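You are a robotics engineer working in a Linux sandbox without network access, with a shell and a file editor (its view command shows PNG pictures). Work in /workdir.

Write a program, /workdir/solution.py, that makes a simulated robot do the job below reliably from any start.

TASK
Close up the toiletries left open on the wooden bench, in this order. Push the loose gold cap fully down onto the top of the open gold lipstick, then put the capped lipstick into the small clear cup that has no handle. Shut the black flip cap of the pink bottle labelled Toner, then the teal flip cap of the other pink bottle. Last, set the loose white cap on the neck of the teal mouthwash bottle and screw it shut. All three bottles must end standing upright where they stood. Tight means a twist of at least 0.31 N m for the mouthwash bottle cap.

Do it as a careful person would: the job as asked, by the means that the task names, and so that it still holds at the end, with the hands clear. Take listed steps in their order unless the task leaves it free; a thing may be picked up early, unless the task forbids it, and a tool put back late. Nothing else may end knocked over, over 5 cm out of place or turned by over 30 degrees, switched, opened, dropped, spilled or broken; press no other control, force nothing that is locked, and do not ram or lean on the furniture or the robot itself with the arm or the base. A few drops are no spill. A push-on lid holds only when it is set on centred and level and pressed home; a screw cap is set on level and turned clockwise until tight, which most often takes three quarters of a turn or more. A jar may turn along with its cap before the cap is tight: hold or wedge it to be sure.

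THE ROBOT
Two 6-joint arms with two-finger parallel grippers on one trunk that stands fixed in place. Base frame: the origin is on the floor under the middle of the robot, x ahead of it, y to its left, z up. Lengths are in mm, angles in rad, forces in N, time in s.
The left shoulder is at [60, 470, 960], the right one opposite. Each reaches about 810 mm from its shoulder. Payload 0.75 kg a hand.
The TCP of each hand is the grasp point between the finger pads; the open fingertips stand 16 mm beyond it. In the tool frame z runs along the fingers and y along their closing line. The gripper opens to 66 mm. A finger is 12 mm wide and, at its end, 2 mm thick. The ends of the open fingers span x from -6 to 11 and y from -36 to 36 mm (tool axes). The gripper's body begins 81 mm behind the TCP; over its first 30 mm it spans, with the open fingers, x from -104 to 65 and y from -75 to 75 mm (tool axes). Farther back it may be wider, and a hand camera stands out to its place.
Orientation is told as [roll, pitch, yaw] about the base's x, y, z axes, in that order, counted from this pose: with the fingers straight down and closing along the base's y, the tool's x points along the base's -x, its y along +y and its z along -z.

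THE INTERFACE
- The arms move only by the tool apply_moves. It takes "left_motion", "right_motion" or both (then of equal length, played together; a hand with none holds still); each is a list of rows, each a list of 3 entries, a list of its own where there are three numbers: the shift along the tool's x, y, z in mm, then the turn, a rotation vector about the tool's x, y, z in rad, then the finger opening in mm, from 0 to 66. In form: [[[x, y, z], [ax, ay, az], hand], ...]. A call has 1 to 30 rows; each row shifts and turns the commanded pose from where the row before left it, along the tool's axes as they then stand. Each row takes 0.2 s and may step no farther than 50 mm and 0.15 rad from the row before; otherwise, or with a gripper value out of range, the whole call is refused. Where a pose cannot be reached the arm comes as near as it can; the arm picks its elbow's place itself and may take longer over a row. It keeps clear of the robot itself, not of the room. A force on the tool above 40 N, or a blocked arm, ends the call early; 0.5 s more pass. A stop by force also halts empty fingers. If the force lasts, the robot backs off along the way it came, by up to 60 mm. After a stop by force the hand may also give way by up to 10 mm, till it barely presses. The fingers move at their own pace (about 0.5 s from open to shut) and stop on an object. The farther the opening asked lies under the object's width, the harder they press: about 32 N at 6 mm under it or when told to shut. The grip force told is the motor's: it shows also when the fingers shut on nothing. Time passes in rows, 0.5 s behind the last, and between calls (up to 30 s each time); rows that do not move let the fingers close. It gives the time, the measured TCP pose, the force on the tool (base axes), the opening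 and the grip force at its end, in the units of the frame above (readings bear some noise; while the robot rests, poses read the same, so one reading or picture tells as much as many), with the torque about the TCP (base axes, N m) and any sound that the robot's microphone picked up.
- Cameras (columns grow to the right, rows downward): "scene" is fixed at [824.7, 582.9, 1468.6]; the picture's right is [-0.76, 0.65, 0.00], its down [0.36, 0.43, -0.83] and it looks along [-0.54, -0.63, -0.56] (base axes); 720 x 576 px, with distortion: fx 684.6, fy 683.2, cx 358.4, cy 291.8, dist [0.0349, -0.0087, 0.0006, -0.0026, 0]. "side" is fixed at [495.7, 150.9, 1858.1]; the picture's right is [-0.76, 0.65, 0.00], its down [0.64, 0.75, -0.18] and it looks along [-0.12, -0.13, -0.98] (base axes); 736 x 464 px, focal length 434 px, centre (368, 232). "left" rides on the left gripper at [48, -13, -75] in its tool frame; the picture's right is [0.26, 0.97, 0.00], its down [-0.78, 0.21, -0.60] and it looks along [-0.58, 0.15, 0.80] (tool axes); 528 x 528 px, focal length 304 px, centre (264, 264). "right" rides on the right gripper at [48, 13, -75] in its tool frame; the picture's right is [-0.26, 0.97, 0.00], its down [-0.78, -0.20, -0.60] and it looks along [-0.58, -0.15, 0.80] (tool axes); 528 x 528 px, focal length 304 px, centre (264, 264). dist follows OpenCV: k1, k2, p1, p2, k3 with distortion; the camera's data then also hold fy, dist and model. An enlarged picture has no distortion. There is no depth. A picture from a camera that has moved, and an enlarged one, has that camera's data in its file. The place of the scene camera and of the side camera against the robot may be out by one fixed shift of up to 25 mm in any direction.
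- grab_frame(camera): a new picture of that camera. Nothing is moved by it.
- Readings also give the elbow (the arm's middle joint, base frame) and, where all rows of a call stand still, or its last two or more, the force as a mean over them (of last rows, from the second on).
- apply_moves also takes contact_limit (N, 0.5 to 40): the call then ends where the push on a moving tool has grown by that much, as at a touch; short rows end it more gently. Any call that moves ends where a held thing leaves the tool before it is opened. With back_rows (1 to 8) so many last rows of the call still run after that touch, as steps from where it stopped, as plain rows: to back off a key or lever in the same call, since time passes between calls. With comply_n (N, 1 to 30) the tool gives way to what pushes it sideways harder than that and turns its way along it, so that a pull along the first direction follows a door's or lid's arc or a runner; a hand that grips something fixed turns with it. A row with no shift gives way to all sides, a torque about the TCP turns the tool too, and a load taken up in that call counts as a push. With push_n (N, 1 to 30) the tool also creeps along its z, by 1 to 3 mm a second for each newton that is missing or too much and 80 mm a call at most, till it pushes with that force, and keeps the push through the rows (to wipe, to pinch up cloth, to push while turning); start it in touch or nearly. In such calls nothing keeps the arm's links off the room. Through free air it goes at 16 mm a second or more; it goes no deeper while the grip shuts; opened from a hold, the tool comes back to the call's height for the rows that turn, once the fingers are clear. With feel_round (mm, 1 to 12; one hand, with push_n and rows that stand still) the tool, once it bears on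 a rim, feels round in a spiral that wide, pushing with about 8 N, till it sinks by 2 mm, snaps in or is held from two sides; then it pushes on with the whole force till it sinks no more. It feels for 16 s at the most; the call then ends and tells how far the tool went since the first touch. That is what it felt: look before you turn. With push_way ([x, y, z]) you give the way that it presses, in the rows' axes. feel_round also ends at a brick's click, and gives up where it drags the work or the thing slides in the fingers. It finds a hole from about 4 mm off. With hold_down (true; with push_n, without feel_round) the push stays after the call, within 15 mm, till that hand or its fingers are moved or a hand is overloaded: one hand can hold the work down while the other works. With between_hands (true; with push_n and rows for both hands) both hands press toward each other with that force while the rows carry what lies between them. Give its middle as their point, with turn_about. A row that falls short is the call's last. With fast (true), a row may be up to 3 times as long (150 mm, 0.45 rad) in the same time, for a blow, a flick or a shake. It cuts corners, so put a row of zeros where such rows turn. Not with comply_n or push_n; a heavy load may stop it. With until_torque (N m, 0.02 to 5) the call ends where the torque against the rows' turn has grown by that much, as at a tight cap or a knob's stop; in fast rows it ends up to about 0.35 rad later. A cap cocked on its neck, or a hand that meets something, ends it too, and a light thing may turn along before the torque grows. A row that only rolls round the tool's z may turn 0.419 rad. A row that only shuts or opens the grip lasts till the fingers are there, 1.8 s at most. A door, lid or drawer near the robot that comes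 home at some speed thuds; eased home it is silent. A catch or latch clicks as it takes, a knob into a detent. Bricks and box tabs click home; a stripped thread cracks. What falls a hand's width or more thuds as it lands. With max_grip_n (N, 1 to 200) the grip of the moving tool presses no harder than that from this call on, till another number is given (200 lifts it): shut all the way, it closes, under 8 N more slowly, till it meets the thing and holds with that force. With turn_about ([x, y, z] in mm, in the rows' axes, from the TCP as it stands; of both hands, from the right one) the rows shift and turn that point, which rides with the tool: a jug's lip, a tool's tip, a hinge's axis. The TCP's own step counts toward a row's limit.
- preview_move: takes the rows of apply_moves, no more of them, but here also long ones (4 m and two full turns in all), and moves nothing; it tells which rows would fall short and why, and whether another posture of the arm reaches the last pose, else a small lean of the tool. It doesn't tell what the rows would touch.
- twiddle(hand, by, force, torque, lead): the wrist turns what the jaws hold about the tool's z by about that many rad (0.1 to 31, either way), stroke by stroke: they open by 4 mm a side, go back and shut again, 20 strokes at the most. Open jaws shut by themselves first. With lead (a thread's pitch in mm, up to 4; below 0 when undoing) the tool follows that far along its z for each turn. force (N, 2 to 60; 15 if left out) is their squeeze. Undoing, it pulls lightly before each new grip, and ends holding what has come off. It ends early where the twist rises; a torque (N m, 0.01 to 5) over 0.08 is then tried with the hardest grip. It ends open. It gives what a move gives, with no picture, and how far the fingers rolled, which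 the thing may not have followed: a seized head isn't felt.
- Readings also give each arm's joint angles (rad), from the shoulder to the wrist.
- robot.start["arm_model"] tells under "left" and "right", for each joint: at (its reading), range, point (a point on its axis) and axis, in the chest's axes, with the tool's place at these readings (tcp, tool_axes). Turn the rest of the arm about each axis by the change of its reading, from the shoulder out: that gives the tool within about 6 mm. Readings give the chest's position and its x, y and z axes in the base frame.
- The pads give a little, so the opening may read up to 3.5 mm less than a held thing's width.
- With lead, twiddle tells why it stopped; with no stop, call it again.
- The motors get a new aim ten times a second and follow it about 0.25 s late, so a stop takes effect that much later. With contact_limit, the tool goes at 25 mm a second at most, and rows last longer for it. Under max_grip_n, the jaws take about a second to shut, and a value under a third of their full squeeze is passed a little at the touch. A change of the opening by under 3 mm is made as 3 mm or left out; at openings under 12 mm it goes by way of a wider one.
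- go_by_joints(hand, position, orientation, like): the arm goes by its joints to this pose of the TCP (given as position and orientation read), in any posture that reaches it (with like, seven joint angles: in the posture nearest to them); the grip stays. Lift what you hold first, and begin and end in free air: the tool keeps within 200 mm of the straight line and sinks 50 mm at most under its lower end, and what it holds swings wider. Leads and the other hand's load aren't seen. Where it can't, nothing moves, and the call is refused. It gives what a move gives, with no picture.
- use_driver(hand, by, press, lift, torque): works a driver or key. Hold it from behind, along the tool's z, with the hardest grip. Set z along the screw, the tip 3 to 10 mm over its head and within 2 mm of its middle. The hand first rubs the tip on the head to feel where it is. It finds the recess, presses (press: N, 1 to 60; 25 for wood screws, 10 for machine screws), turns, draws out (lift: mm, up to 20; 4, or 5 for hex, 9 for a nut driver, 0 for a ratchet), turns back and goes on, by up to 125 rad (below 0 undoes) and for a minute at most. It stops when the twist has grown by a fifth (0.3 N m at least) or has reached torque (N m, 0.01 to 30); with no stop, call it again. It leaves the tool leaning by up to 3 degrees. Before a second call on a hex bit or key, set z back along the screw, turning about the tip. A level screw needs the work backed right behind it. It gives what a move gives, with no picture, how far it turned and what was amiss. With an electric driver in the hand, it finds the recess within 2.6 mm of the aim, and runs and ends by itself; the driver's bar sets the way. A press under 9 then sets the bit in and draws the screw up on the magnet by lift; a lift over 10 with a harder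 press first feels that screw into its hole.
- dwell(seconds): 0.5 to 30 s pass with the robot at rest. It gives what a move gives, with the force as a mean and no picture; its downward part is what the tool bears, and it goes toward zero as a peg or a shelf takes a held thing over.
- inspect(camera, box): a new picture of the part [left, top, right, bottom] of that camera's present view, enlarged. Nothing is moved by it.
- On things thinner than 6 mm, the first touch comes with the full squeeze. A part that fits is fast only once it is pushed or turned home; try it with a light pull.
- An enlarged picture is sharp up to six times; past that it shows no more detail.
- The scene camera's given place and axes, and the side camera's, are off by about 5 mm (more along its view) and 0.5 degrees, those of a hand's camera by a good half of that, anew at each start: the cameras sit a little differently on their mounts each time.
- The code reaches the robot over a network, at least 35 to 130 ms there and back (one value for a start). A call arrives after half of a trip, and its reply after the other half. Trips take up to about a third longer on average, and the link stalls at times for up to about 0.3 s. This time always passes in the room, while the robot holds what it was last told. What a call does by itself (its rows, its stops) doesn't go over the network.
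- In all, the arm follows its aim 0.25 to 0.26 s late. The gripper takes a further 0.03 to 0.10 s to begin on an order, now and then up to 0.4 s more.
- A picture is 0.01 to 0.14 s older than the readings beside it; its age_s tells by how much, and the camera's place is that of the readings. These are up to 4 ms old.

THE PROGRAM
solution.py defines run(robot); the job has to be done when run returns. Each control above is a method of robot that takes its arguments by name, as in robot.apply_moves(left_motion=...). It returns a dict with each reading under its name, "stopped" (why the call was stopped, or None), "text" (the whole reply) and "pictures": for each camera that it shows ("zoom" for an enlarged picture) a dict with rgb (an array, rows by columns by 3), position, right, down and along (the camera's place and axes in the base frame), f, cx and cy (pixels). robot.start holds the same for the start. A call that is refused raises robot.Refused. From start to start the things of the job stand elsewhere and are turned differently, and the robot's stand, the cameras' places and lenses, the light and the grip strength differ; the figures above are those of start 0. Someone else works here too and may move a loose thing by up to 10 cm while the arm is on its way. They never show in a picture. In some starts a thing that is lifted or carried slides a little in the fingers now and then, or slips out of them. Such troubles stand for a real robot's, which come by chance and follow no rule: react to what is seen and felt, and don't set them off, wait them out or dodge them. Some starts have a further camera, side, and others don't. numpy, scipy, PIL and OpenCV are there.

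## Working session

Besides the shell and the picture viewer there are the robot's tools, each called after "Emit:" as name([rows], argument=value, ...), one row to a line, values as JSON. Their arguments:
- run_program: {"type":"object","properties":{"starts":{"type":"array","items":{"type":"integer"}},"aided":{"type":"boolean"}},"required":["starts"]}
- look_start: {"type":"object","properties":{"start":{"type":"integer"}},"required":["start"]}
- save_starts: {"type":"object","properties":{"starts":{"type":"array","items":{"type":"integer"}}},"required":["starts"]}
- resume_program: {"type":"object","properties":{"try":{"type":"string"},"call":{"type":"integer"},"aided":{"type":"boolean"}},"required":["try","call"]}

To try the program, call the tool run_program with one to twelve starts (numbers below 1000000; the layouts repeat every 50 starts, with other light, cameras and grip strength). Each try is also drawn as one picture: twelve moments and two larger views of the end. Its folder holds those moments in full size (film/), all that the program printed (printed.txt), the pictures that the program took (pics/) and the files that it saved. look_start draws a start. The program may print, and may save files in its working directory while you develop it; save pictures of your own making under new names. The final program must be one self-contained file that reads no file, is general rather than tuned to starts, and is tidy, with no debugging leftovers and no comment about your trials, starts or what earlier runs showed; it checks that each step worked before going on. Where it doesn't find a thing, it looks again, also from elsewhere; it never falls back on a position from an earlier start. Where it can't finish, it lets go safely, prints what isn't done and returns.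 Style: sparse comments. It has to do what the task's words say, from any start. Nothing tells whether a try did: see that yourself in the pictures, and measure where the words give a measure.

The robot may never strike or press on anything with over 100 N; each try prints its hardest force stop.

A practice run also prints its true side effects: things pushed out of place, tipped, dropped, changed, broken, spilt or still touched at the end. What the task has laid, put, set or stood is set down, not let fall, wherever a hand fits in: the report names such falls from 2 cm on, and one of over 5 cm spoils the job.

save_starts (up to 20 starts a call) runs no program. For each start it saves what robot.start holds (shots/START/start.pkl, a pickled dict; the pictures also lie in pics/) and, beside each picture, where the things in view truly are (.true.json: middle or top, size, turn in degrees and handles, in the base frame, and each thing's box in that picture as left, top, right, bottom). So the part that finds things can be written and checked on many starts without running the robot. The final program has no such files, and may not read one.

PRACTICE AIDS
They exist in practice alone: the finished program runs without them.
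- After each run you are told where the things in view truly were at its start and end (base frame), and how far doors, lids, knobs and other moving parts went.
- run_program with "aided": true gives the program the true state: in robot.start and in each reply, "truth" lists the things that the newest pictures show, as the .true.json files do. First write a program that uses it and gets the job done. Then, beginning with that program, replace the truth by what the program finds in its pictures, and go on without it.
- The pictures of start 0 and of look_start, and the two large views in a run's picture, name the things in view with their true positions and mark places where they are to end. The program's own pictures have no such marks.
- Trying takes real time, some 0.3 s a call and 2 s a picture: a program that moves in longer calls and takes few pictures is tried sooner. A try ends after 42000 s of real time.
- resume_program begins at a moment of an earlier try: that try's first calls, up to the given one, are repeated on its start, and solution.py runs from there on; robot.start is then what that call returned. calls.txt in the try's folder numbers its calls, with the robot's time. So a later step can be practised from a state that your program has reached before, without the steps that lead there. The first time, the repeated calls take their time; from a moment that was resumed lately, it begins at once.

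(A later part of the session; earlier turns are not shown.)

```bash
cd /workdir/dev; ls; wc -l parts/*.py sol.py; cat parts/a_base.py parts/c_arm.py
```

```text
__pycache__
an1.py
an10.py
an2.py
an3.py
an4.py
an5.py
an6.py
an7.py
an8.py
an9.py
build.sh
col1.py
ds.py
ev.py
exp1.py
exp10.py
exp2.py
exp3.py
exp4.py
exp5.py
exp6.py
exp7.py
exp8.py
exp9.py
ext.py
fing.py
fitm.py
go.sh
grain.py
gs.sh
hview.py
hview2.py
kin.py
last.sh
layouts.pkl
lg.sh
lib0.py
lt.py
mont.py
ortho.py
parts
parts_v1
parts_v2
parts_v3
parts_v4
parts_v5
plan1.py
plan2.py
plan3.py
poses_004_start0.pkl
poses_004_start5.pkl
pt.py
rec.py
rp.py
s1.py
s2.py
sets
slide.py
slide2.py
slide3.py
snap.py
snaps
sol.py
sol_027.py
sol_v1.py
st.py
sub.py
summ.py
summ2.py
sw.py
tile.py
tr.py
tw.py
v1.py
v2.py
v3.py
v4.py
v5.py
   484 parts/a_base.py
   196 parts/b_vision.py
   293 parts/c_arm.py
   218 parts/d_cell.py
   393 parts/e_job.py
  1584 sol.py
  3168 total
"""Close up the toiletries: cap the lipstick and put it in the cup, shut two flip caps, screw on the mouthwash cap.

Lengths are in mm, angles in rad. "World" is the base frame as calibrated from the bench's wood grain.
"""
import re

import cv2
import numpy as np
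from scipy.spatial.distance import cdist
from scipy.spatial.transform import Rotation

UP = np.array([0.0, 0.0, 1.0])
SIDES = ("left", "right")
DEG = np.pi / 180


class Trouble(Exception):
    """A step that did not work."""


# ---------------------------------------------------------------- geometry

def unit(v):
    return v / np.maximum(np.linalg.norm(v, axis=-1, keepdims=True), 1e-9)


def norm(v):
    return float(np.linalg.norm(v))


def rot(vector):
    return cv2.Rodrigues(np.asarray(vector, float))[0]


def rotvec(R):
    return Rotation.from_matrix(R).as_rotvec()


def rot_y(a):
    c, s = np.cos(a), np.sin(a)
    return np.array([[c, 0, s], [0, 1, 0], [-s, 0, c]])


def rot_z(a):
    c, s = np.cos(a), np.sin(a)
    return np.array([[c, -s, 0], [s, c, 0], [0, 0, 1]])


def flat(angle):
    return np.array([np.cos(angle), np.sin(angle), 0.0])


def bearing(v):
    return float(np.arctan2(v[1], v[0]))


def angle_between(a, b):
    return float(np.arccos(np.clip(unit(a) @ unit(b), -1, 1)))


def turn_onto(a, b):
    return rot(unit(np.cross(a, b)) * angle_between(a, b))


def attitude(heading, lean, roll=0.0):
    """Tool axes with the fingers leaning from straight down toward the heading."""
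    return rot_z(heading) @ rot_y(np.pi - lean) @ rot_z(roll)


def jacobian(f, x, steps):
    base = f(x)
    return base, np.stack([(f(x + d) - base) / s for d, s in zip(np.diag(steps), steps)], -1)


def grid(*axes):
    return np.stack(np.meshgrid(*axes, indexing="ij"), -1).reshape(-1, len(axes))


# ---------------------------------------------------------------- the arm's build

UPPER_ARM, CRANK, FOREARM, HAND = np.hypot(60, 300), np.arctan2(60, 300), 300.0, 199.7
JOINT_LOW = np.array([-2.0, -1.0, 0.52, -2.8, -1.7, -2.8])
JOINT_HIGH = np.array([2.0, 1.15, 2.8, 2.8, 2.12, 2.8])
OPEN = 66.0
PINCH = np.array([3.0, 0.0, 11.0])
CAMERA_AT = {"left": np.array([48.25, -12.72, -74.72]), "right": np.array([48.24, 12.72, -75.52])}
CAMERA_AXES = {side: Rotation.from_matrix(np.array([[0.256 * s, 0.9667, 0], [-0.7758, 0.2055 * s, -0.5966],
                                                    [-0.5767, 0.1527 * s, 0.8025]]).T).as_matrix()
               for side, s in zip(SIDES, (1, -1))}


def forward(q):
    """TCP, tool axes, elbow and wrist, from the shoulder."""
    waist = rot_z(q[0])
    elbow = waist @ rot_y(q[1] + CRANK)[:, 2] * UPPER_ARM
    R = waist @ rot_y(q[1] + q[2])
    wrist = elbow + R[:, 2] * FOREARM
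    R = R @ rot_z(q[3]) @ rot_y(q[4]) @ rot_z(q[5])
    return wrist + R[:, 2] * HAND, R, elbow, wrist


def inverse(p, R, near):
    wrist = p - R[:, 2] * HAND
    d = norm(wrist)
    if not 100 < d < UPPER_ARM + FOREARM - 0.1:
        return None
    pitch = (np.arctan2(norm(wrist[:2]), wrist[2]) - CRANK
             - np.arccos((UPPER_ARM ** 2 + d * d - FOREARM ** 2) / (2 * UPPER_ARM * d)))
    bend = CRANK + np.arccos((d * d - UPPER_ARM ** 2 - FOREARM ** 2) / (2 * UPPER_ARM * FOREARM))
    M = (rot_z(bearing(wrist)) @ rot_y(pitch + bend)).T @ R
    both = [np.array([bearing(wrist), pitch, bend, np.arctan2(s * M[1, 2], s * M[0, 2]),
                      s * np.arccos(np.clip(M[2, 2], -1, 1)), np.arctan2(s * M[2, 1], -s * M[2, 0])]) for s in (1, -1)]
    return min(both, key=lambda q: abs(q[3] - near[3]))


def loft(*sections, spacing=9.0):
    """Points on a solid given by rectangular sections (z, x0, x1, y0, y1)."""
    points = []
    for a, b in zip(sections, sections[1:]):
        for z, x0, x1, y0, y1 in np.linspace(a, b, int(abs(a[0] - b[0]) / spacing) + 2):
            xs, ys = (np.linspace(u, v, int((v - u) / spacing) + 2) for u, v in ((x0, x1), (y0, y1)))
            points += [grid(xs, [y0, y1], [z]), grid([x0, x1], ys, [z])]
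    return np.unique(np.vstack(points).round(1), axis=0)


FINGER = loft((16, -2, 9, 0, 2.5), (-20, -14, 17, 3, 17), (-36, -21, 21, 5, 25), (-52, -27, 28, 6, 27),
              (-71, -19, 19, 7, 27), spacing=7)
PALM = np.vstack([loft((-71, -19, 19, -76, 76), (-100, -20, 31, -76, 76), spacing=13),
                  loft((-84, -40, -20, -16, 16), (-133, -62, 14, -16, 16), spacing=13),
                  loft((-92, -104, -95, -24, 24), (-114, -115, -60, -24, 24), (-137, -78, -68, -24, 24), spacing=13),
                  loft((-66, 40, 65, -27, 27), (-92, 30, 65, -27, 27), spacing=13),
                  loft((-140, -24, 24, -29, 29), (-220, -28, 28, -29, 29), spacing=18)])


def fingers(opening):
    one = FINGER + [0, opening / 2, 0]
    return np.vstack([one, one * [1, -1, 1]])


def finger_edges(opening):
    """Points on the fingers' outline as the hand camera sees it, their tangents and the side that is dark."""
    points, tangents, dark = [], [], []
    for s in (1, -1):
        for a, b, count, sign in (((8.3, 2.3, 15.3), (15.5, 16.7, -19.2), 10, 1),
                                  ((-1.3, -0.1, 15.3), (-13.4, 3.2, -19.2), 10, -1),
                                  ((8.3, -0.1, 15.3), (-1.3, -0.1, 15.3), 4, -1)):
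            a, b = ((np.array(v) + [0, opening / 2, 0]) * [1, s, 1] for v in (a, b))
            points.append(a + np.linspace(0.15, 0.85, count)[:, None] * (b - a))
            tangents += [unit(b - a)] * count
            dark += [sign * s] * count
    return np.vstack(points), np.array(tangents), np.array(dark)


# ---------------------------------------------------------------- pictures

def blur(image, sigma):
    return cv2.GaussianBlur(np.asarray(image, np.float32), (0, 0), sigma)


def sample(image, uv, interpolation=cv2.INTER_LINEAR):
    """Image values at the pixel positions uv, an array of rows by columns by 2."""
    return cv2.remap(image, np.asarray(uv, np.float32), None, interpolation, borderMode=cv2.BORDER_REPLICATE)


def told_pose(picture):
    axes = np.array([picture["right"], picture["down"], picture["along"]], float).T
    return np.array(picture["position"], float), Rotation.from_matrix(axes).as_matrix()


class View:
    """A picture with the pose of its camera."""

    def __init__(self, picture, p, R):
        self.picture, self.rgb, self.p, self.R = picture, picture["rgb"], p, R
        self.f = picture["f"]
        self.K = np.array([[self.f, 0, picture["cx"] - 0.5], [0, picture.get("fy", self.f), picture["cy"] - 0.5],
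                           [0, 0, 1]])
        self.size = np.array(self.rgb.shape[1::-1])
        self.hidden = np.zeros(self.rgb.shape[:2], np.uint8)
        self.cache, self.tones = {}, None

    def project(self, points):
        d = (points - self.p) @ self.R
        depth = np.maximum(d[..., 2], 1e-3)
        x, y = d[..., 0] / depth, d[..., 1] / depth
        if self.picture.get("dist") is not None:
            k1, k2, p1, p2, k3 = self.picture["dist"]
            r2 = np.minimum(x * x + y * y, 2.0)
            s = 1 + r2 * (k1 + r2 * (k2 + r2 * k3))
            x, y = x * s + 2 * p1 * x * y + p2 * (r2 + 2 * x * x), y * s + p1 * (r2 + 2 * y * y) + 2 * p2 * x * y
        return np.clip(np.stack([x * self.K[0, 0] + self.K[0, 2], y * self.K[1, 1] + self.K[1, 2]], -1), -2e4, 2e4)

    def scale(self, point):
        """Pixels to the millimetre."""
        return self.f / max((point - self.p) @ self.R[:, 2], 20)

    def hide(self, points, margin=1):
        hull = cv2.convexHull(self.project(points[(points - self.p) @ self.R[:, 2] > 8]).astype(np.int32))
        cv2.fillConvexPoly(self.hidden, hull, 1)
        cv2.polylines(self.hidden, [hull], True, 1, 2 * margin)

    def shows(self, uv):
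        at = np.clip(uv, 0, self.size - 1).astype(int)
        return ((uv >= 2) & (uv <= self.size - 3)).all(-1) & (self.hidden[at[..., 1], at[..., 0]] == 0)

    def levels(self, sigma):
        return np.log(blur(self.rgb, max(sigma, 0.6)) + 20)

    def likeness(self, colour, uv):
        """How like a colour the picture is at these pixels, from 0 to 1."""
        if self.tones is None:
            self.tones, wood = tones_of(self.rgb), wood_mask(self.rgb)
            self.tones -= np.median(self.tones[wood], 0) if wood.sum() > 2000 else np.float32([0.15, 0.26, 5.2])
        at = np.clip(uv + 0.5, 0, self.size - 1).astype(int)
        return np.exp(-0.3 * (((self.tones[at[..., 1], at[..., 0]] - colour[:3]) / colour[3:]) ** 2).sum(-1))

    def edge_ways(self, slack):
        """The direction of each pixel's edge as a vector at twice the angle; short where there is no edge."""
        slack = 1.4 ** round(np.log(max(slack, 1)) / np.log(1.4))
        if slack not in self.cache:
            gy, gx = np.gradient(self.levels(0.6 * slack), axis=(0, 1))
            xx, xy, yy = (blur((a * b).sum(2), 0.6 * slack) for a, b in ((gx, gx), (gx, gy), (gy, gy)))
            self.cache[slack] = np.dstack([xx - yy, 2 * xy]) / (xx + yy + np.float32(0.03 / slack) ** 2)[..., None]
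        return self.cache[slack]

    def normals(self, points, tangents):
        uv = self.project(points)
        return uv, unit(self.project(points + 0.1 * tangents) - uv)[:, ::-1] * [1, -1]


def plane_to_rays(p, R, height):
    return R.T @ np.array([[1, 0, -p[0]], [0, 1, -p[1]], [0, 0, height - p[2]]])


def mapped(H, points):
    out = np.c_[points, np.ones(len(points))] @ H.T
    return out[:, :2] / out[:, 2:]


def peaks(strength, offsets):
    """Position and height of each row's highest peak."""
    i = strength[:, 1:-1].argmax(1) + 1
    before, top, after = (strength[np.arange(len(i)), i + k] for k in (-1, 0, 1))
    shift = np.clip(0.5 * (before - after) / np.minimum(before - 2 * top + after, -1e-6), -1, 1)
    return offsets[i] + shift * (offsets[1] - offsets[0]), top


def fit_mount(side, pictures, opening):
    """The hand camera's pose in the tool frame, from the outline of the fingers."""
    at, axes = CAMERA_AT[side], CAMERA_AXES[side]
    grey = np.mean([picture["rgb"].mean(2) for picture in pictures], 0)
    points, tangents, dark = finger_edges(opening)

    def view(x):
        return View(pictures[0], at + axes @ x[:3], axes @ rot(x[3:]))

    told = view(np.zeros(6))
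    outward = told.normals(points, tangents)[1] * dark[:, None]
    shifts = grid(np.arange(-7, 7.1, 0.7), np.arange(-7, 7.1, 0.7), np.arange(-16, 16.1, 2))
    uv = told.project(points - (shifts @ axes.T)[:, None])
    level = np.log(blur(grey, 1.5) + 15)
    contrast = np.clip(sample(level, uv + 2 * outward) - sample(level, uv - 2 * outward), -0.8, 0.8).mean(1)
    x = np.r_[shifts[contrast.argmax()], 0, 0, 0]
    spread = np.array([3, 3, 6, 0.25 * DEG, 0.25 * DEG, 0.25 * DEG])
    for reach in (5, 4, 3, 2, 2):
        offsets = np.arange(-reach, reach + 0.1, 0.5)
        uv, J = jacobian(lambda v: view(v).project(points), x, spread * 1e-3)
        profile = sample(blur(grey, 0.7), uv[:, None] + outward[:, None] * offsets[:, None], cv2.INTER_CUBIC)
        miss, strength = peaks(np.gradient(profile, axis=1), offsets)
        J = np.einsum("ni,nij->nj", outward, J)
        weight = (strength > 3) * 25 / (1 + (4 * miss / reach) ** 2)
        x = x + np.linalg.solve(J.T * weight @ J + np.diag(spread ** -2), J.T @ (weight * miss) - x / spread ** 2)
    if np.mean((abs(miss) < 0.6) & (strength > 3)) < 0.7:
        raise Trouble(f"the {side} hand's camera does not show its fingers clearly")
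    return view(x).p, view(x).R


# ---------------------------------------------------------------- calibration from the wood grain

def tones_of(rgb):
    red, green, blue = np.log(blur(rgb, 0.8) + 8).transpose(2, 0, 1)
    return np.dstack([red - green, green - blue, green])


def wood_mask(rgb):
    tones = tones_of(rgb)
    warm = (tones > [0.04, 0.08, 4.2]).all(2)
    if warm.sum() < 100:
        return warm
    warm &= tones[..., 2] >= np.percentile(tones[warm][:, 2], 70) - 0.4
    like = (abs(tones - np.median(tones[warm], 0)) < [0.1, 0.17, 0.4]).all(2) & (tones[..., 2] < np.log(261))
    return cv2.erode(like.astype(np.uint8), np.ones((5, 5), np.uint8)) > 0


def grain(rgb, mask, fine):
    level, weight = np.log(rgb[..., 1:].mean(2, dtype=np.float32) + 5), mask.astype(np.float32)

    def mean(image, sigma):
        return blur(image * weight, sigma) / (blur(weight, sigma) + 1e-4)

    detail = (mean(level, fine) - mean(level, 4 * fine)) * weight
    return detail / np.sqrt(mean(detail ** 2, 12) + 1e-5)


def warp_basis(uv):
    u, v = uv.T
    one, zero = np.ones(len(u)), np.zeros(len(u))
    return np.stack([np.c_[one, u, v, zero, zero, zero, u * u, u * v], np.c_[zero, zero, zero, one, u, v, u * v, v * v]], 1)


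class BenchMap:
    """The scene camera's pictures laid out on the bench, 1 mm a pixel."""
    ORIGIN, SIZE = (220, -620), (600, 1280)

    def __init__(self, zooms, height):
        p, R = told_pose(zooms[0])
        self.to_rays = plane_to_rays(p, R, height) @ [[1, 0, self.ORIGIN[0]], [0, 1, self.ORIGIN[1]], [0, 0, 1]]
        self.rgb = np.zeros(self.SIZE[::-1] + (3,), np.uint8)
        for zoom in zooms:
            tile = self.lay_out(cv2.GaussianBlur(zoom["rgb"], (0, 0), 0.8), View(zoom, p, R).K @ self.to_rays)
            self.rgb = np.maximum(self.rgb, tile)
        self.mask = wood_mask(self.rgb)
        self.grain = {fine: grain(self.rgb, self.mask, fine) for fine in (1, 2)}

    def lay_out(self, rgb, H):
        out = cv2.warpPerspective(rgb, H, self.SIZE, flags=cv2.INTER_LINEAR | cv2.WARP_INVERSE_MAP)
        out[H[2, 0] * np.arange(self.SIZE[0]) + H[2, 1] * np.arange(self.SIZE[1])[:, None] + H[2, 2] < 20] = 0
        return out

    def search(self, rgb, H):
        """Improve a homography from the map to a picture that may be several centimetres out."""
        laid = self.lay_out(rgb, H)
        mask = wood_mask(laid)
        detail, pairs = grain(laid, mask, 1), []
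        for i in range(0, self.SIZE[1] - 72, 24):
            for j in range(0, self.SIZE[0] - 48, 24):
                if mask[i:i + 72, j:j + 48].mean() > 0.6:
                    patch, i0, j0 = detail[i:i + 72, j:j + 48], max(i - 75, 0), max(j - 75, 0)
                    score = cv2.matchTemplate(self.grain[1][i0:i + 147, j0:j + 123], patch, cv2.TM_CCORR)
< truncated lines 427-564 >
...e(6 if new else 2)
        miss, weight, play = self.weigh(sighting)
        if miss @ weight @ miss > 120:
            self.x = before
            self.sightings.pop()
            return False
        self.play[side] = play
        return True


# ---------------------------------------------------------------- moving

FAST, STEADY, SLOW = 38.0, 14.0, 5.0
LEAST_BEND = 0.15


class Arm:
    """One arm, moved in world coordinates with its joints' friction made up for. Paces are in mm a row."""
    SLACK = np.array([0.6, 0.6, 0.6, 1.0, 1.0, 5.0]) * 1e-3
    STIR = np.array([0, 7, 3, 0, 1, 0]) * 1e-3
    STIFFNESS = np.array([43, 265, 227, 10.6, 37, 10.4])

    def __init__(self, cell, side):
        self.cell, self.side, self.calibration = cell, side, cell.calibration
        self.shoulder = self.calibration.shoulder[side]
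        self.signs = np.array([-1, 1, 1, -1, 1, -1] if side == "left" else [1] * 6)
        self.grip, self.held, self.load = OPEN, None, 0.0
        self.drag = np.zeros((2, 6))
        self.read(cell.robot.start)
        self.aim, self.anchored = self.q.copy(), False

    def read(self, reply):
        key = self.side + "_"
        near = np.delete(reply[key + "joint angles"], 2) * self.signs
        R = Rotation.from_euler("xyz", reply[key + "orientation"]).as_matrix() * [-1, 1, -1]
        q = inverse(reply[key + "position"] - self.shoulder, R, near)
        self.q = near if q is None or abs(q - near).max() > 0.05 else q
        self.opening = reply[key + "opening"]
        self.moment = np.array(reply[key + "moment"])

    @property
    def pose(self):
        return self.calibration.body(self.side, self.q)[:2]

    def point(self, on_tool):
        p, R = self.pose
        return p + R @ on_tool

    def slopes(self, on_tool):
        """Where a point of the tool is, and how each joint moves it."""
        def place(q):
            p, R = self.calibration.body(self.side, q)[:2]
            return p + R @ on_tool

        return jacobian(place, self.q, np.full(6, 1e-4))

    def heading(self, point):
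        return bearing(point - self.shoulder)

    def solve(self, point, R, on_tool=PINCH):
        """Joint readings that put a point of the tool there, or None where that is not comfortably in reach."""
        q = self.calibration.joints(self.side, point - R @ on_tool, R, np.zeros(6))
        return q if q is not None and (q > JOINT_LOW).all() and (q < JOINT_HIGH).all() else None

    def shape(self, q, opening=None):
        """The arm and what it holds, as points with radii."""
        p, R, elbow, wrist = self.calibration.body(self.side, q)
        hand = [fingers(self.opening if opening is None else opening), PALM]
        if self.held:
            hand.append(self.held.at + self.held.shape.skin @ self.held.axes.T)
        hand = p + np.vstack(hand) @ R.T
        links = np.vstack([np.linspace(wrist, elbow, 9)[1:], np.linspace(elbow, self.shoulder, 5)[1:]])
        return np.vstack([hand, links]), np.r_[np.zeros(len(hand)), 50, 55, 55, 50, [42] * 8]

    def lag(self, q, way=0):
        """Reading less aim for joints that rise (1), fall (-1) or rest in the middle of their friction band (0)."""
        reach = norm(forward(q)[3][:2])
        rising, falling = np.array([[-2.2, 5, 0, -3, -1, -3], [1, 0.088 * reach, 12, 3.5, 3, 1.5]]) * 1e-3 + self.drag
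        lever = jacobian(lambda q: forward(q)[0], q, np.full(6, 1e-4))[1][2] if self.load else 0
        return (rising + falling) / 2 + way * (rising - falling) / 2 - self.load * lever * 1e-3 / self.STIFFNESS

    def rows(self, aim, pace):
        """Rows that take the commanded pose on to these joint angles."""
        probe = [forward(q)[:2] for q in np.linspace(self.aim, aim, 5)]
        need = max(max(norm(b[0] - a[0]), 300 * norm(rotvec(a[1].T @ b[1]))) for a, b in zip(probe, probe[1:]))
        poses = [forward(q)[:2] for q in np.linspace(self.aim, aim, int(4 * need / pace) + 2)]
        self.aim = aim
        return [[(R.T @ (p_next - p)).tolist(), rotvec(R.T @ R_next).tolist(), self.grip]
                for (p, R), (p_next, R_next) in zip(poses, poses[1:])]

    def still(self, count):
        return [[[0.0] * 3, [0.0] * 3, self.grip]] * count

    def send(self, rows):
        anchored, self.anchored = self.anchored, False
        for i in range(0, len(rows), 30):
            reply = self.cell.take(self.cell.robot.apply_moves(**{self.side + "_motion": rows[i:i + 30]}))
            if reply["stopped"] or "out of reach" in reply["text"]:
                self.aim = self.q.copy()
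                raise Trouble(f"the {self.side} arm was stopped: {reply['stopped'] or 'out of reach'}")
        self.anchored = anchored

    def follow(self, path, pace=FAST, free=True):
        """Pass through these joint readings, then rest in the middle of the friction bands."""
        rows, passed, way, idle = [], self.q, np.zeros(6), self.aim

        def aim(q, edge):
            return np.where(way == 0, idle, q - self.lag(q, way * edge))

        for q in path:
            moves = abs(q - passed) > self.SLACK
            turns = moves & (np.sign(q - passed) != way)
            way = np.where(moves, np.sign(q - passed), way)
            if turns.any():
                rows += self.rows(aim(passed, 0.8), FAST)
            passed = np.where(moves, q, passed)
            # The controller ignores very small steps, so an idle shoulder is stirred within its friction band.
            rows += self.rows(aim(passed, 1) - self.STIR * (way[1] == 0), pace)
        self.send(rows + self.still(2) + self.rows(aim(passed, 0), FAST))
        if norm(forward(self.q)[0] - forward(passed)[0]) > 30:
            self.aim, self.anchored = self.q.copy(), False
            raise Trouble(f"the {self.side} arm did not get there")
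        if free:
            self.drag += 0.4 * np.clip(self.q - passed, -0.01, 0.01) * np.array([way > 0, way < 0])

    def relax(self):
        self.send(self.rows(self.q - self.lag(self.q), STEADY) + self.still(1))

    def anchor(self, q):
        """In free air, go by the joints to these nearby readings; the commanded pose is then known."""
        aim = q - self.lag(q)
        p, R = forward(aim)[:2]
        self.anchored = False
        self.cell.take(self.cell.robot.go_by_joints(
            hand=self.side, position=(p + self.shoulder).tolist(), like=np.insert(aim * self.signs, 2, 0).tolist(),
            orientation=Rotation.from_matrix(R * [-1, 1, -1]).as_euler("xyz").tolist()))
        self.aim, self.anchored = aim, True

        self.grip = float(opening)
        self.send(self.still(2))

    def grasp(self, thing):
        self.set_grip(0)
        if not -5 < self.opening - 2 * thing.shape.radius < 2:
            raise Trouble(f"the {self.side} hand missed the {thing.shape.name}")
        p, R = self.pose
        thing.at, thing.axes = (thing.foot - p) @ R * [1, 0, 1], rot_y(np.arctan2(R[2, 0], R[2, 2]))
        thing.foot, self.held = None, thing

    def release(self, opening):
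        self.relax()
        if self.held:
            self.held.foot = self.point(self.held.at) * [1, 1, 0] + UP * self.calibration.bench
            self.held.at, self.held = None, None
        self.set_grip(opening)

    def holds(self):
        return self.held is not None and -5 < self.opening - 2 * self.held.shape.radius < 3

    def roll(self, angle):
        self.send(self.rows(self.aim + np.eye(6)[5] * angle, 42))

    def glide(self, target, R, on_tool=PINCH, pace=STEADY, free=True):
        """Take a point of the tool straight to the target."""
        start, axes, q, path = self.point(on_tool), self.pose[1], self.q, []
        turn = rotvec(axes.T @ R)
        for t in np.linspace(0, 1, int(max(norm(target - start), 200 * norm(turn)) / 12) + 2)[1:]:
            between = axes @ rot(t * turn)
            q = self.calibration.joints(self.side, start + t * (target - start) - between @ on_tool, between, q)
            if q is None:
                raise Trouble(f"the {self.side} arm cannot reach there")
            path.append(q)
        self.follow(path, pace, free)

    def settle(self, target, R, on_tool=PINCH, tolerance=0.8, rise=1.5, slant=UP):
        """Bring a point of the tool onto the slanting line through the target; the last bit is left to waist and wrist."""
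        for _ in range(10):
            at, J = self.slopes(on_tool)
            miss = target - at
            aside = (miss - slant * miss[2])[:2]
            if abs(miss[2]) > rise or norm(aside) > max(2.5, tolerance) or norm(rotvec(R.T @ self.pose[1])) > 1.2 * DEG:
                self.glide(target, R, on_tool, SLOW if norm(miss) < 30 else STEADY)
            elif norm(aside) > tolerance:
                step = np.zeros(6)
                step[[0, 4]] = np.linalg.lstsq((J - np.outer(slant, J[2]))[:2, [0, 4]], aside, rcond=0.1)[0]
                self.follow([self.q + step])
            else:
                return

    def dip(self, on_tool, depth):
        """Lower the hand by the shoulder alone."""
        J = self.slopes(on_tool)[1]
        self.follow([self.q - np.eye(6)[1] * depth / J[2, 1]], 3, free=False)

    def rise(self, height):
        """Go up, and toward the shoulder where the arm is too stretched for that."""
        at, R = self.point(PINCH), self.pose[1]
        for inward in np.linspace(0, 1.5 * height, 13):
            target = at + UP * height - flat(self.heading(at)) * inward
            if self.calibration.joints(self.side, target - R @ PINCH, R, self.q) is not None:
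                return self.glide(target - flat(self.heading(at)) * min(inward, 3), R, free=False)

    def press(self, on_tool, spot, forces, sound):
        """Push straight down on the spot harder and harder; tells whether the sound was heard."""
        start, height, bias = self.q, self.point(on_tool)[2], np.zeros(6)
        for force in forces:
            at, J = self.slopes(on_tool)
            if sound in self.cell.heard or norm((spot - at)[:2]) > 10 or at[2] < spot[2] - 5:
                break
            bias[[0, 3, 4]] += 0.6 * np.linalg.lstsq(J[:2, [0, 3, 4]], (spot - at)[:2], rcond=0.1)[0]
            bias[1] += (at[2] - height - J[2] @ bias) / J[2, 1]
            lead = -force * J[2] * 1e-3 / self.STIFFNESS
            try:
                self.send(self.rows(start + bias + lead - self.lag(start, np.clip(lead * 300, -1, 1)), STEADY)
                          + self.still(force < 18))
            except Trouble:
                break
        self.relax()
        return sound in self.cell.heard

    def route(self, goal, margin):
        """A path of joint readings to the goal that keeps clear of everything and mostly above it, or None."""
        ends = self.q, goal
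        least = [min(margin, self.cell.clearance(self, q) - 1) for q in ends]
        lowest, highest = np.min([JOINT_LOW - 0.2, *ends], 0), np.max([JOINT_HIGH + 0.06, *ends], 0)
        safe = self.calibration.bench + TALLEST + 20 + (self.held.shape.height if self.held else 0)

        def along(corners, step):
            return [q for a, b in zip(corners, corners[1:]) for q in np.linspace(a, b, int(abs(b - a).max() / step) + 2)]

        def cost(corners):
            tips = np.array([forward(q)[0] for q in along(corners, 0.25)]) + self.shoulder
            low = np.clip(safe - (tips[1:, 2] + tips[:-1, 2]) / 2, 0, 60) / 60
            return (np.linalg.norm(np.diff(corners, axis=0) * [3, 3, 2, 1, 1, 0.5], axis=1).sum()
                    + low @ np.linalg.norm(np.diff(tips[:, :2], axis=0), axis=1) / 50)

        def free(corners):
            path = along(corners, 0.04)
            for q in path[2::5] + path:
                need = min([margin] + [gap + 60 * abs(q - end).max() for gap, end in zip(least, ends)])
                if (q < lowest).any() or (q > highest).any() or self.cell.clearance(self, q) < need:
                    return False
            return all(abs(q[4]) > LEAST_BEND for q in corners[1:-1])

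        lifts = [np.array([0, -a, b, 0, -c, 0]) for a, b, c in grid([0.08, 0.18, 0.32, 0.5], [0, 0.15], [0, 0.25])]
        plans = [[]] + [[end + lift] for lift in lifts for end in (*ends, (self.q + goal) / 2)]
        plans += [[self.q + a, goal + b] for a in lifts[::2] for b in lifts[::2]]
        plans += [[self.q + a, np.r_[(self.q + a)[:3], (goal + a)[3:]], goal + a] for a in lifts]
        plans += [[self.q + a, np.r_[(goal + a)[:3], (self.q + a)[3:]], goal + a] for a in lifts]
        return next((plan[1:] for plan in sorted(([self.q] + plan + [goal] for plan in plans), key=cost) if free(plan)), None)

    def travel(self, target, R, on_tool=PINCH):
        goal = self.solve(target, R, on_tool)
        if goal is None:
            raise Trouble(f"the {self.side} arm cannot reach there")
        if not self.anchored:
            self.anchor(self.q)
        path = self.route(goal, 28) or self.route(goal, 14)
        if path is None:
            raise Trouble(f"the {self.side} arm has no clear way")
        self.calibration.play[self.side] = np.zeros(9)
        last = ([self.q] + path)[-2]
        ease = goal + (last - goal) * min(0.5, 0.03 / max(abs(last - goal).max(), 1e-6))
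        corners, leg, pace = [self.q] + path[:-1] + [ease, goal], [], 26 if self.held else FAST
        for a, b in zip(corners, corners[1:]):
            if a[4] * b[4] < 0:
                # Rows cannot take the wrist through its straight pose.
                before, after = (a + (b - a) * np.clip((abs(a[4]) + s * LEAST_BEND) / abs(b[4] - a[4]), 0, 1) for s in (-1, 1))
                self.follow(leg + [before], pace)
                self.anchor(after)
                leg = []
            leg.append(b)
        self.follow(leg, pace)

    def view(self, picture):
        p, R = told_pose(picture)
        R = R @ CAMERA_AXES[self.side].T
        q = inverse(p - R @ CAMERA_AT[self.side] - self.shoulder, R, self.q)
        if q is not None and abs(q - self.q).max() < 0.05:
            self.q = q
        view = View(picture, *self.calibration.camera_pose(self.side, self.q))
        p, R = self.pose
        for finger in np.split(fingers(self.opening), 2):
            view.hide(p + finger @ R.T)
        return view

    def look(self):
        """A picture from the hand, its pose checked against the wood grain."""
        picture = self.cell.robot.grab_frame(camera=self.side)["pictures"][self.side]
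        self.view(picture)
        self.calibration.sight(self.side, self.q, picture)
        return self.view(picture)

    def zoom(self, view, points):
        """An enlarged picture of that part of the view which holds the points."""
        uv = view.project(points)
        half = np.clip(np.ptp(uv, axis=0).max() * 0.6 + 6, 44, view.size.min() / 2)
        middle = np.clip((uv.min(0) + uv.max(0)) / 2, half, view.size - half)
        box = [int(v) for v in np.r_[middle - half, middle + half]]
        return self.view(self.cell.robot.inspect(camera=self.side, box=box)["pictures"]["zoom"])
```

```bash
cd /workdir/dev; cat parts/e_job.py
```

```text
# ---------------------------------------------------------------- the job

FINGERTIP = np.array([7.5, 0.0, 15.5])
ROLL_AXIS = np.array([0.0, 0.0, 11.0])
BODY_GRIP = np.array([3.0, 0.0, 6.0])
SLEEVE_TOP, SLEEVE_FOOT, CUP_FLOOR, WAIST = 48.6, 27.6, 5.0, 90.0
# Offsets (outward, sideways) to try when a cap lands on the rim.
PECKS = [(0, 0), (0, 0), (0.7, 0), (-0.7, 0), (0, -0.6), (0, 0.6), (1.3, 0), (-1.3, 0), (0.7, -0.6), (-0.7, 0.6),
         (0.7, 0.6), (-0.7, -0.6), (2, 0), (-2, 0)]
# A fingertip's way over a flip lid, as (in front of the hinge, above it). It rises as it meets the lid, which would
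# jam under a sinking finger, and goes back the way it came.
SWIPE = [(-28, 52), (-28, 15), (-4, 27), (7, 24), (14, 20), (19, 17), (7, 23), (-20, 27)]
LID_VIEW, STAND_OFF = (17, 15), FINGERTIP + [0, 0, 72]
PUSHES = (3, 5, 7, 9, 11, 13, 15, 17, 20, 24, 29)
TWIST = 0.4
ATTEMPTS = 5


class Job:
    def __init__(self, robot):
        self.cell = Cell(robot)
        self.gold_cap, self.lipstick, self.cup, self.toner, self.cleanser, self.mouthwash, self.white_cap = self.cell.things
        self.way, self.tight = None, False

    def look_over(self):
        if not self.cell.surveys:
            self.cell.survey()
        for thing in self.cell.things:
            thing.require()

    def pick(self, arm, thing, height, R):
        """Take a standing thing between the fingertips, this far above its foot."""
        arm.set_grip(2 * thing.shape.radius + 22)
        arm.travel(thing.above(thing.shape.height + 60), R)
        self.cell.locate(arm, thing)
        arm.settle(thing.above(thing.shape.height + 14), R, tolerance=3)
        self.cell.locate(arm, thing)
        arm.glide(thing.above(height + 3), R, pace=SLOW)
        arm.settle(thing.above(height), R, rise=1.2)
        thing.home = thing.foot
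        arm.grasp(thing)
        arm.rise(25)

    def put_back(self, thing):
        arm, R = self.cell.plan([([thing.home + UP * (thing.shape.height + h) for h in (0, 60)], None, ())])
        arm.travel(thing.home + 60 * UP, R, thing.at)
        arm.settle(thing.home + 6 * UP, R, thing.at)
        arm.glide(thing.home, R, thing.at, SLOW, free=False)
        arm.release(2 * thing.shape.radius + 22)
        arm.rise(50)

    def fit_on(self, arm, base, R, mouth):
        """Lower the held cap over the mouth of a standing thing, and try again where it lands on the rim."""
        cap, top = arm.held, base.shape.height
        arm.travel(base.above(top + 40), R, cap.at)
        self.cell.locate(arm, base)
        for out, aside in PECKS:
            R = turn_onto(R @ cap.axes[:, 2], UP) @ R
            arm.settle(base.above(top + (8 if mouth < top else 20)), R, cap.at)
            self.cell.locate(arm, base)
            swing = arm.slopes(cap.at)[1][:, 1]
            start = base.above(mouth) + 4 * swing / swing[2] + rot_z(arm.heading(base.foot)) @ [out, aside, 0]
            arm.glide(start + UP, R, cap.at, SLOW)
            arm.settle(start, R, cap.at, tolerance=0.35, rise=2.7, slant=swing / swing[2])
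            arm.dip(cap.at, (arm.point(cap.at) - base.above(mouth - 9))[2])
            if arm.point(cap.at)[2] < base.above(mouth - 4)[2]:
                return R
            arm.rise(10)
        raise Trouble(f"the {cap.shape.name} would not go on")

    def seat(self, arm, base, height, forces, sound):
        """Press the held cap down to its seat at this height on the base."""
        cap = arm.held
        spot = arm.point(cap.at) * [1, 1, 0] + base.above(height) * UP
        if not arm.press(cap.at, spot, forces, sound) and arm.point(cap.at)[2] < spot[2] - 5:
            raise Trouble(f"the {cap.shape.name} found no seat")

    def push_down(self, arm, thing, R, offset, sound):
        """Press with the closed fingers on a spot of a standing thing until the sound tells that it is home."""
        arm.settle(thing.foot + offset + 5 * UP, R, FINGERTIP, rise=2.5)
        arm.dip(FINGERTIP, 5)
        arm.press(FINGERTIP, thing.foot + offset, PUSHES, sound)
        arm.rise(15)

    def cap_lipstick(self):
        cell, cap, stick = self.cell, self.gold_cap, self.lipstick
        if cap in cell.things:
            visits = [cap.visit((36, 106), 43), stick.visit((64, 144), 26)]
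            arm, pick, R = cell.plan(visits, later=[self.cup.visit((75, 175), 26)])
            self.pick(arm, cap, 36, pick)
            R = self.fit_on(arm, stick, R, SLEEVE_TOP)
            arm.glide(arm.point(cap.at) * [1, 1, 0] + stick.above(SLEEVE_FOOT + 1) * UP, R, cap.at, SLOW, free=False)
            self.seat(arm, stick, SLEEVE_FOOT, PUSHES[:7], "snap")
            cell.things.remove(cap)
            stick.shape, stick.home, stick.foot = CAPPED_LIPSTICK, stick.foot, None
            stick.at, stick.axes, arm.held = cap.at - cap.axes[:, 2] * SLEEVE_FOOT, cap.axes, stick
            if "snap" not in cell.heard:
                arm.release(43)
            arm.rise(25)
        if "snap" not in cell.heard:
            cell.park(*cell.arms)
            arm, R = cell.plan([stick.visit((78, 134), 0)])
            arm.set_grip(0)
            arm.travel(stick.above(114), R)
            cell.locate(arm, stick)
            self.push_down(arm, stick, R, UP * stick.shape.height, "snap")
            cell.park(arm)
        if "snap" not in cell.heard:
            raise Trouble("the lipstick cap did not snap on")

    def place_in_cup(self, arm, R):
        """The lowest place for the held thing's foot at which the fingers clear the cup's wall."""
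        load, inside = arm.held, self.cup.shape.outline - [3, 0]
        points = (np.vstack([fingers(27), load.at + load.shape.skin @ load.axes.T]) - load.at) @ R.T
        shifts = grid(np.arange(-18, 19, 1.0), [0], [0]) @ rot_z(bearing(-R[:, 0])).T
        for height in np.arange(CUP_FLOOR, CUP_FLOOR + 45, 2):
            low = points[points[:, 2] + height < inside[-1, 1] + 3]
            gaps = (np.interp(low[:, 2] + height, inside[:, 1], inside[:, 0])
                    - np.linalg.norm(low[:, :2] + shifts[:, None, :2], axis=2)).min(1)
            if gaps.max() > 1.5:
                return shifts[gaps.argmax()] + UP * height
        raise Trouble("the fingers do not fit into the cup")

    def stow_lipstick(self):
        cell, stick, cup = self.cell, self.lipstick, self.cup
        visit = cup.visit((75, 175), 26)
        if stick.at is None and not stick.base:
            arm, pick, _ = cell.plan([stick.visit((63, 134), 43), visit])
            self.pick(arm, stick, 63, pick)
        arm, R = cell.plan([visit])
        arm.travel(cup.above(90) + R[:, 2] / R[2, 2] * 95, R)
        cell.locate(arm, cup)
        if arm.held:
            place = self.place_in_cup(arm, R)
            arm.settle(cup.above(CUP.height + 15) + place * [1, 1, 0], R, stick.at, tolerance=2, rise=3)
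            arm.settle(cup.above(CUP.height - 45) + place * [1, 1, 0], R, stick.at, rise=3)
            arm.glide(cup.foot + place + 4 * UP, R, stick.at, SLOW)
            arm.glide(cup.foot + place, R, stick.at, SLOW, free=False)
            arm.release(27)
            stick.base = cup
            arm.rise(50)
            arm.glide(cup.above(90) + R[:, 2] / R[2, 2] * 70, R)
        view = arm.look()
        inside = view.project(cup.foot + grid(np.arange(-21, 22, 3), np.arange(-21, 22, 3), [30, 50, 70]))
        if np.sum(view.likeness(GOLD, inside[view.shows(inside)]) > 0.3) < 20:
            raise Trouble("the lipstick does not show in the cup")

    def plan_swipe(self, bottle):
        """The hand, its attitude and the fingertip that can draw a lid forward without leaning over it."""
        cell, hinge, plans = self.cell, flat(bottle.lid[0]), []
        for arm in cell.arms:
            for lean, turn in grid(np.arange(0.12, 1.35, 0.08), np.arange(-1.2, 1.21, 0.1)):
                R = attitude(arm.heading(bottle.foot) + turn, lean)
                if R[:, 2] @ hinge < 0.12 or unit(R[:2, 2]) @ hinge[:2] < np.cos(52 * DEG):
                    plans.append((15 * lean + (1 + 15 * lean) * abs(turn), arm, R))
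        best = -np.inf, None
        for cost, arm, R in sorted(plans, key=lambda plan: plan[0]):
            if 18 - cost < best[0]:
                break
            tip = np.array([5, np.copysign(30, R[:, 1] @ hinge), 15.5])
            merit = cell.merit(arm, [bottle.over_lid(*SWIPE[i]) for i in (0, 1, 5)], R, tip, 60, (bottle,)) - cost
            if merit > best[0]:
                stops = [bottle.over_lid(26, 5), bottle.over_lid(*LID_VIEW) - R @ (STAND_OFF - FINGERTIP)]
                merit = min(merit, cell.merit(arm, stops, R, FINGERTIP, 0, (bottle,)) - cost)
                best = max(best, (merit, (arm, R, tip)), key=lambda plan: plan[0])
        if best[1] is None:
            raise Trouble(f"there is no room to shut the {bottle.shape.name}")
        return best[1]

    def swipe(self, arm, bottle, R, tip):
        across = np.cross(UP, flat(bottle.lid[0]))
        stops = [bottle.over_lid(*stop) - 4 * across * (across @ R[:, 2]) for stop in SWIPE]
        arm.glide(stops[0], R, tip + [0, 0, 15])
        for stop in stops[:2]:
            arm.settle(stop, R, tip, tolerance=3, rise=3)
        for stop in stops[2:]:
            arm.glide(stop, R, tip, SLOW)
        arm.rise(20)

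    def shut_lid(self, bottle):
        cell = self.cell
        bottle.require()
        if bottle.lid is None:
            return
        cell.park(*cell.arms)
        arm, R, tip = self.plan_swipe(bottle)
        viewpoint = bottle.over_lid(*LID_VIEW), R, STAND_OFF
        arm.set_grip(60)
        arm.travel(*viewpoint)
        cell.locate(arm, bottle)
        for _ in range(2):
            if "click" not in cell.heard and bottle.lid[1] > LID_LOW:
                self.swipe(arm, bottle, R, tip)
                arm.glide(*viewpoint)
                view = cell.locate(arm, bottle)
                bottle.lid = bottle.lid[0], find_lid(bottle.shape, bottle.foot, [view], bottle.lid[:1])[1]
        for forward in (25, 28):
            if "click" not in cell.heard:
                arm.set_grip(0)
                arm.glide(bottle.over_lid(forward - 3, 34), R, FINGERTIP)
                arm.glide(bottle.over_lid(forward, 14), R, FINGERTIP, SLOW)
                self.push_down(arm, bottle, R, bottle.over_lid(forward, 6.6) - bottle.foot, "click")
            arm.glide(*viewpoint)
            if "click" in cell.heard:
                bottle.shape, bottle.lid = with_lid_down(bottle.shape), None
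            cell.locate(arm, bottle)
            if bottle.lid is None:
                return
        raise Trouble(f"the lid of the {bottle.shape.name} did not click shut")

    def cap_mouthwash(self):
        cell, cap, bottle = self.cell, self.white_cap, self.mouthwash
        cell.park(*cell.arms)
        visit = bottle.visit((168, 220), 45, cap)
        if cap.base:
            arm, R = cell.plan([visit])
            arm.travel(cap.above(45), R)
        else:
            arm, pick, R = cell.plan([cap.visit((10, 76), 52), visit])
            self.pick(arm, cap, 2.5 - ((fingers(0) - PINCH) @ pick[2]).min(), pick)
            self.fit_on(arm, bottle, R, MOUTHWASH.height)
            self.seat(arm, bottle, NECK_SEAT, (2, 4), "")
            arm.release(45)
            cap.base, cap.foot = bottle, cap.above(NECK_SEAT)
            cap.shape, bottle.shape = CAP_ON_NECK, CAPPED_MOUTHWASH
            arm.rise(30)
        cell.locate(arm, cap)
        bottle.foot = cap.foot - UP * NECK_SEAT

    def plan_hold(self):
        """The hand that holds the mouthwash bottle, the other, and the bottle's way to where that can turn its cap."""
        cell, bottle, plans = self.cell, self.mouthwash, []
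        own, foot = (bottle, self.white_cap), bottle.foot
        posts = cell.posts(own)
        spots = foot + grid(np.arange(-260, 61, 20), np.arange(-200, 401, 20), [0])
        spots = sorted(spots[spots[:, 0] >= min(cell.nearest, foot[0])], key=lambda spot: norm(spot - foot))
        for holder, turner in (cell.arms, cell.arms[::-1]):
            def hold(stop):
                return stop[:3], attitude(holder.heading(stop[:3]) + stop[3], 1.35)

            def room(stop, back=0):
                (place, R), grip = hold(stop), BODY_GRIP + [0, 0, back]
                q = holder.solve(place + UP * WAIST, R, grip)
                return -np.inf if q is None or q[2] < 0.8 else cell.merit(holder, [place + UP * WAIST], R, grip, OPEN, own)

            def gap(stop):
                return (cdist([stop[:2]], posts[:, :2]) - posts[:, 2]).min()

            def ways(start):
                for spot in spots:
                    top = [spot + UP * h for h in (162, 195)]
                    if cell.merit(turner, top, attitude(turner.heading(spot), 0), ROLL_AXIS, 45, own) > 12:
                        for share in (1, 0.5, 0):
                            end = np.r_[spot, share * start[3]]
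                            yield [start, end]
                            yield [start, np.r_[end[0], start[1:]], end]

            merit, turn = max((min(room(np.r_[foot, turn], back) for back in (0, 70)) - 8 * abs(turn), turn)
                              for turn in np.arange(-1.2, 1.21, 0.1))
            for way in ways(np.r_[foot, turn]) if merit > -np.inf else []:
                stops = np.vstack([np.linspace(a, b, 12) for a, b in zip(way, way[1:])])
                if all(gap(stop) >= min(45, gap(foot)) and room(stop) > 6 for stop in stops):
                    plans.append((merit - norm(way[-1][:3] - foot) / 25, holder, turner, [hold(stop) for stop in way]))
                    break
        if not plans:
            raise Trouble("there is no room to hold the mouthwash bottle")
        return max(plans, key=lambda plan: plan[0])[1:]

    def carry(self, arm, stops):
        """Take the held bottle through these places and attitudes, just clear of the bench, and set it down."""
        at, R = arm.held.at, arm.pose[1]
        start = arm.point(at)
        if norm((stops[-1][0] - start)[:2]) < 6:
            return
        arm.load = 3.0
        for _ in range(4):
            arm.glide(start + 10 * UP, R, at, SLOW, free=False)
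            arm.load += 0.3 * (start[2] + 10 - arm.point(at)[2])
        for spot, R in stops:
            R = turn_onto(R @ arm.held.axes[:, 2], UP) @ R
            arm.glide(spot + 10 * UP, R, at, 9)
        arm.settle(spot + 7 * UP, R, at, tolerance=1.5, rise=3)
        arm.glide(spot, R, at, 3, free=False)
        arm.load = 0.0
        arm.relax()

    def let_stand(self, arm):
        """Set the held bottle down as it stood, and draw the hand away."""
        self.carry(arm, self.way[-2::-1])
        arm.release(OPEN)
        self.white_cap.foot = self.mouthwash.above(NECK_SEAT)
        arm.glide(arm.point(BODY_GRIP), arm.pose[1], BODY_GRIP + [0, 0, 70], SLOW)

    def tighten(self, arm, cap):
        """Turn the cap clockwise, stroke by stroke, until it resists."""
        R = attitude(arm.heading(cap.foot), 0, -2.5)
        arm.set_grip(45)
        arm.travel(cap.above(36), R, ROLL_AXIS)
        self.cell.locate(arm, cap)
        arm.glide(cap.above(9), R, ROLL_AXIS, SLOW)
        twists = []
        for stroke in range(4):
            arm.settle(cap.above(6 - min(stroke, 1) * 2), R, ROLL_AXIS, tolerance=0.5)
            arm.set_grip(0)
            while arm.q[5] < 2.5:
                if abs(arm.opening - 29) > 2.5:
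                    raise Trouble("the mouthwash cap does not sit well in the fingers")
                excess = twists[-1] - min(np.median(twists[:10]), 0.1) if twists else 0
                if excess > TWIST:
                    arm.release(45)
                    return
                arm.roll(0.14 if excess < 0.1 else 0.05)
                twists.append(arm.moment[2])
            arm.release(45)
            arm.roll(-5)
        raise Trouble("the mouthwash cap does not get tight")

    def screw_mouthwash(self):
        cell, bottle, cap = self.cell, self.mouthwash, self.white_cap
        cell.park(*cell.arms)
        holder, turner, self.way = self.plan_hold()
        R = self.way[0][1]
        holder.set_grip(OPEN)
        holder.travel(bottle.above(WAIST), R, BODY_GRIP + [0, 0, 70])
        cell.locate(holder, bottle)
        holder.settle(bottle.above(WAIST), R, BODY_GRIP + [0, 0, 35], rise=3)
        holder.glide(bottle.above(WAIST), R, BODY_GRIP, SLOW)
        holder.grasp(bottle)
        if not self.tight:
            self.carry(holder, self.way[1:])
            cap.foot = holder.point(bottle.at) + UP * NECK_SEAT
            self.tighten(turner, cap)
            self.tight = True
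            turner.rise(30)
            cell.park(turner)
        self.let_stand(holder)
        cell.locate(holder, bottle)
        if norm(bottle.foot - self.way[0][0]) > 12:
            raise Trouble("the mouthwash bottle is not back in its place")

    def let_go(self):
        """Set down what the hands hold and take them away."""
        for arm in sorted(self.cell.arms, key=lambda arm: arm.held is self.mouthwash):
            arm.load = 0.0
            if not arm.holds():
                arm.release(min(max(arm.opening + 12, 27), OPEN))
            if arm.held is self.mouthwash:
                self.let_stand(arm)
            elif self.cell.clearance(arm, arm.q) < 15:
                arm.relax()
                arm.rise(40)
            if arm.held:
                self.put_back(arm.held)
            self.cell.park(arm)

    def attempt(self, name, step):
        for count in range(ATTEMPTS):
            try:
                if count:
                    self.let_go()
                    self.cell.survey()
                step()
                return True
            except (Trouble, self.cell.robot.Refused) as trouble:
                print(f"{name}: {trouble}")
        return False

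    def finish(self):
        for _ in range(ATTEMPTS):
            try:
                return self.let_go()
            except (Trouble, self.cell.robot.Refused) as trouble:
                print(f"take the hands away: {trouble}")

    def run(self):
        steps = [("find the toiletries", self.look_over),
                 ("cap the lipstick", self.cap_lipstick),
                 ("put the lipstick into the cup", self.stow_lipstick),
                 ("shut the toner", lambda: self.shut_lid(self.toner)),
                 ("shut the other pink bottle", lambda: self.shut_lid(self.cleanser)),
                 ("set the cap on the mouthwash", self.cap_mouthwash),
                 ("screw the mouthwash shut", self.screw_mouthwash)]
        while steps and self.attempt(*steps[0]):
            steps.pop(0)
            self.cell.heard.clear()
        self.finish()
        print("Not done: " + "; ".join(name for name, _ in steps) if steps else "All done.")


def run(robot):
    Job(robot).run()
```

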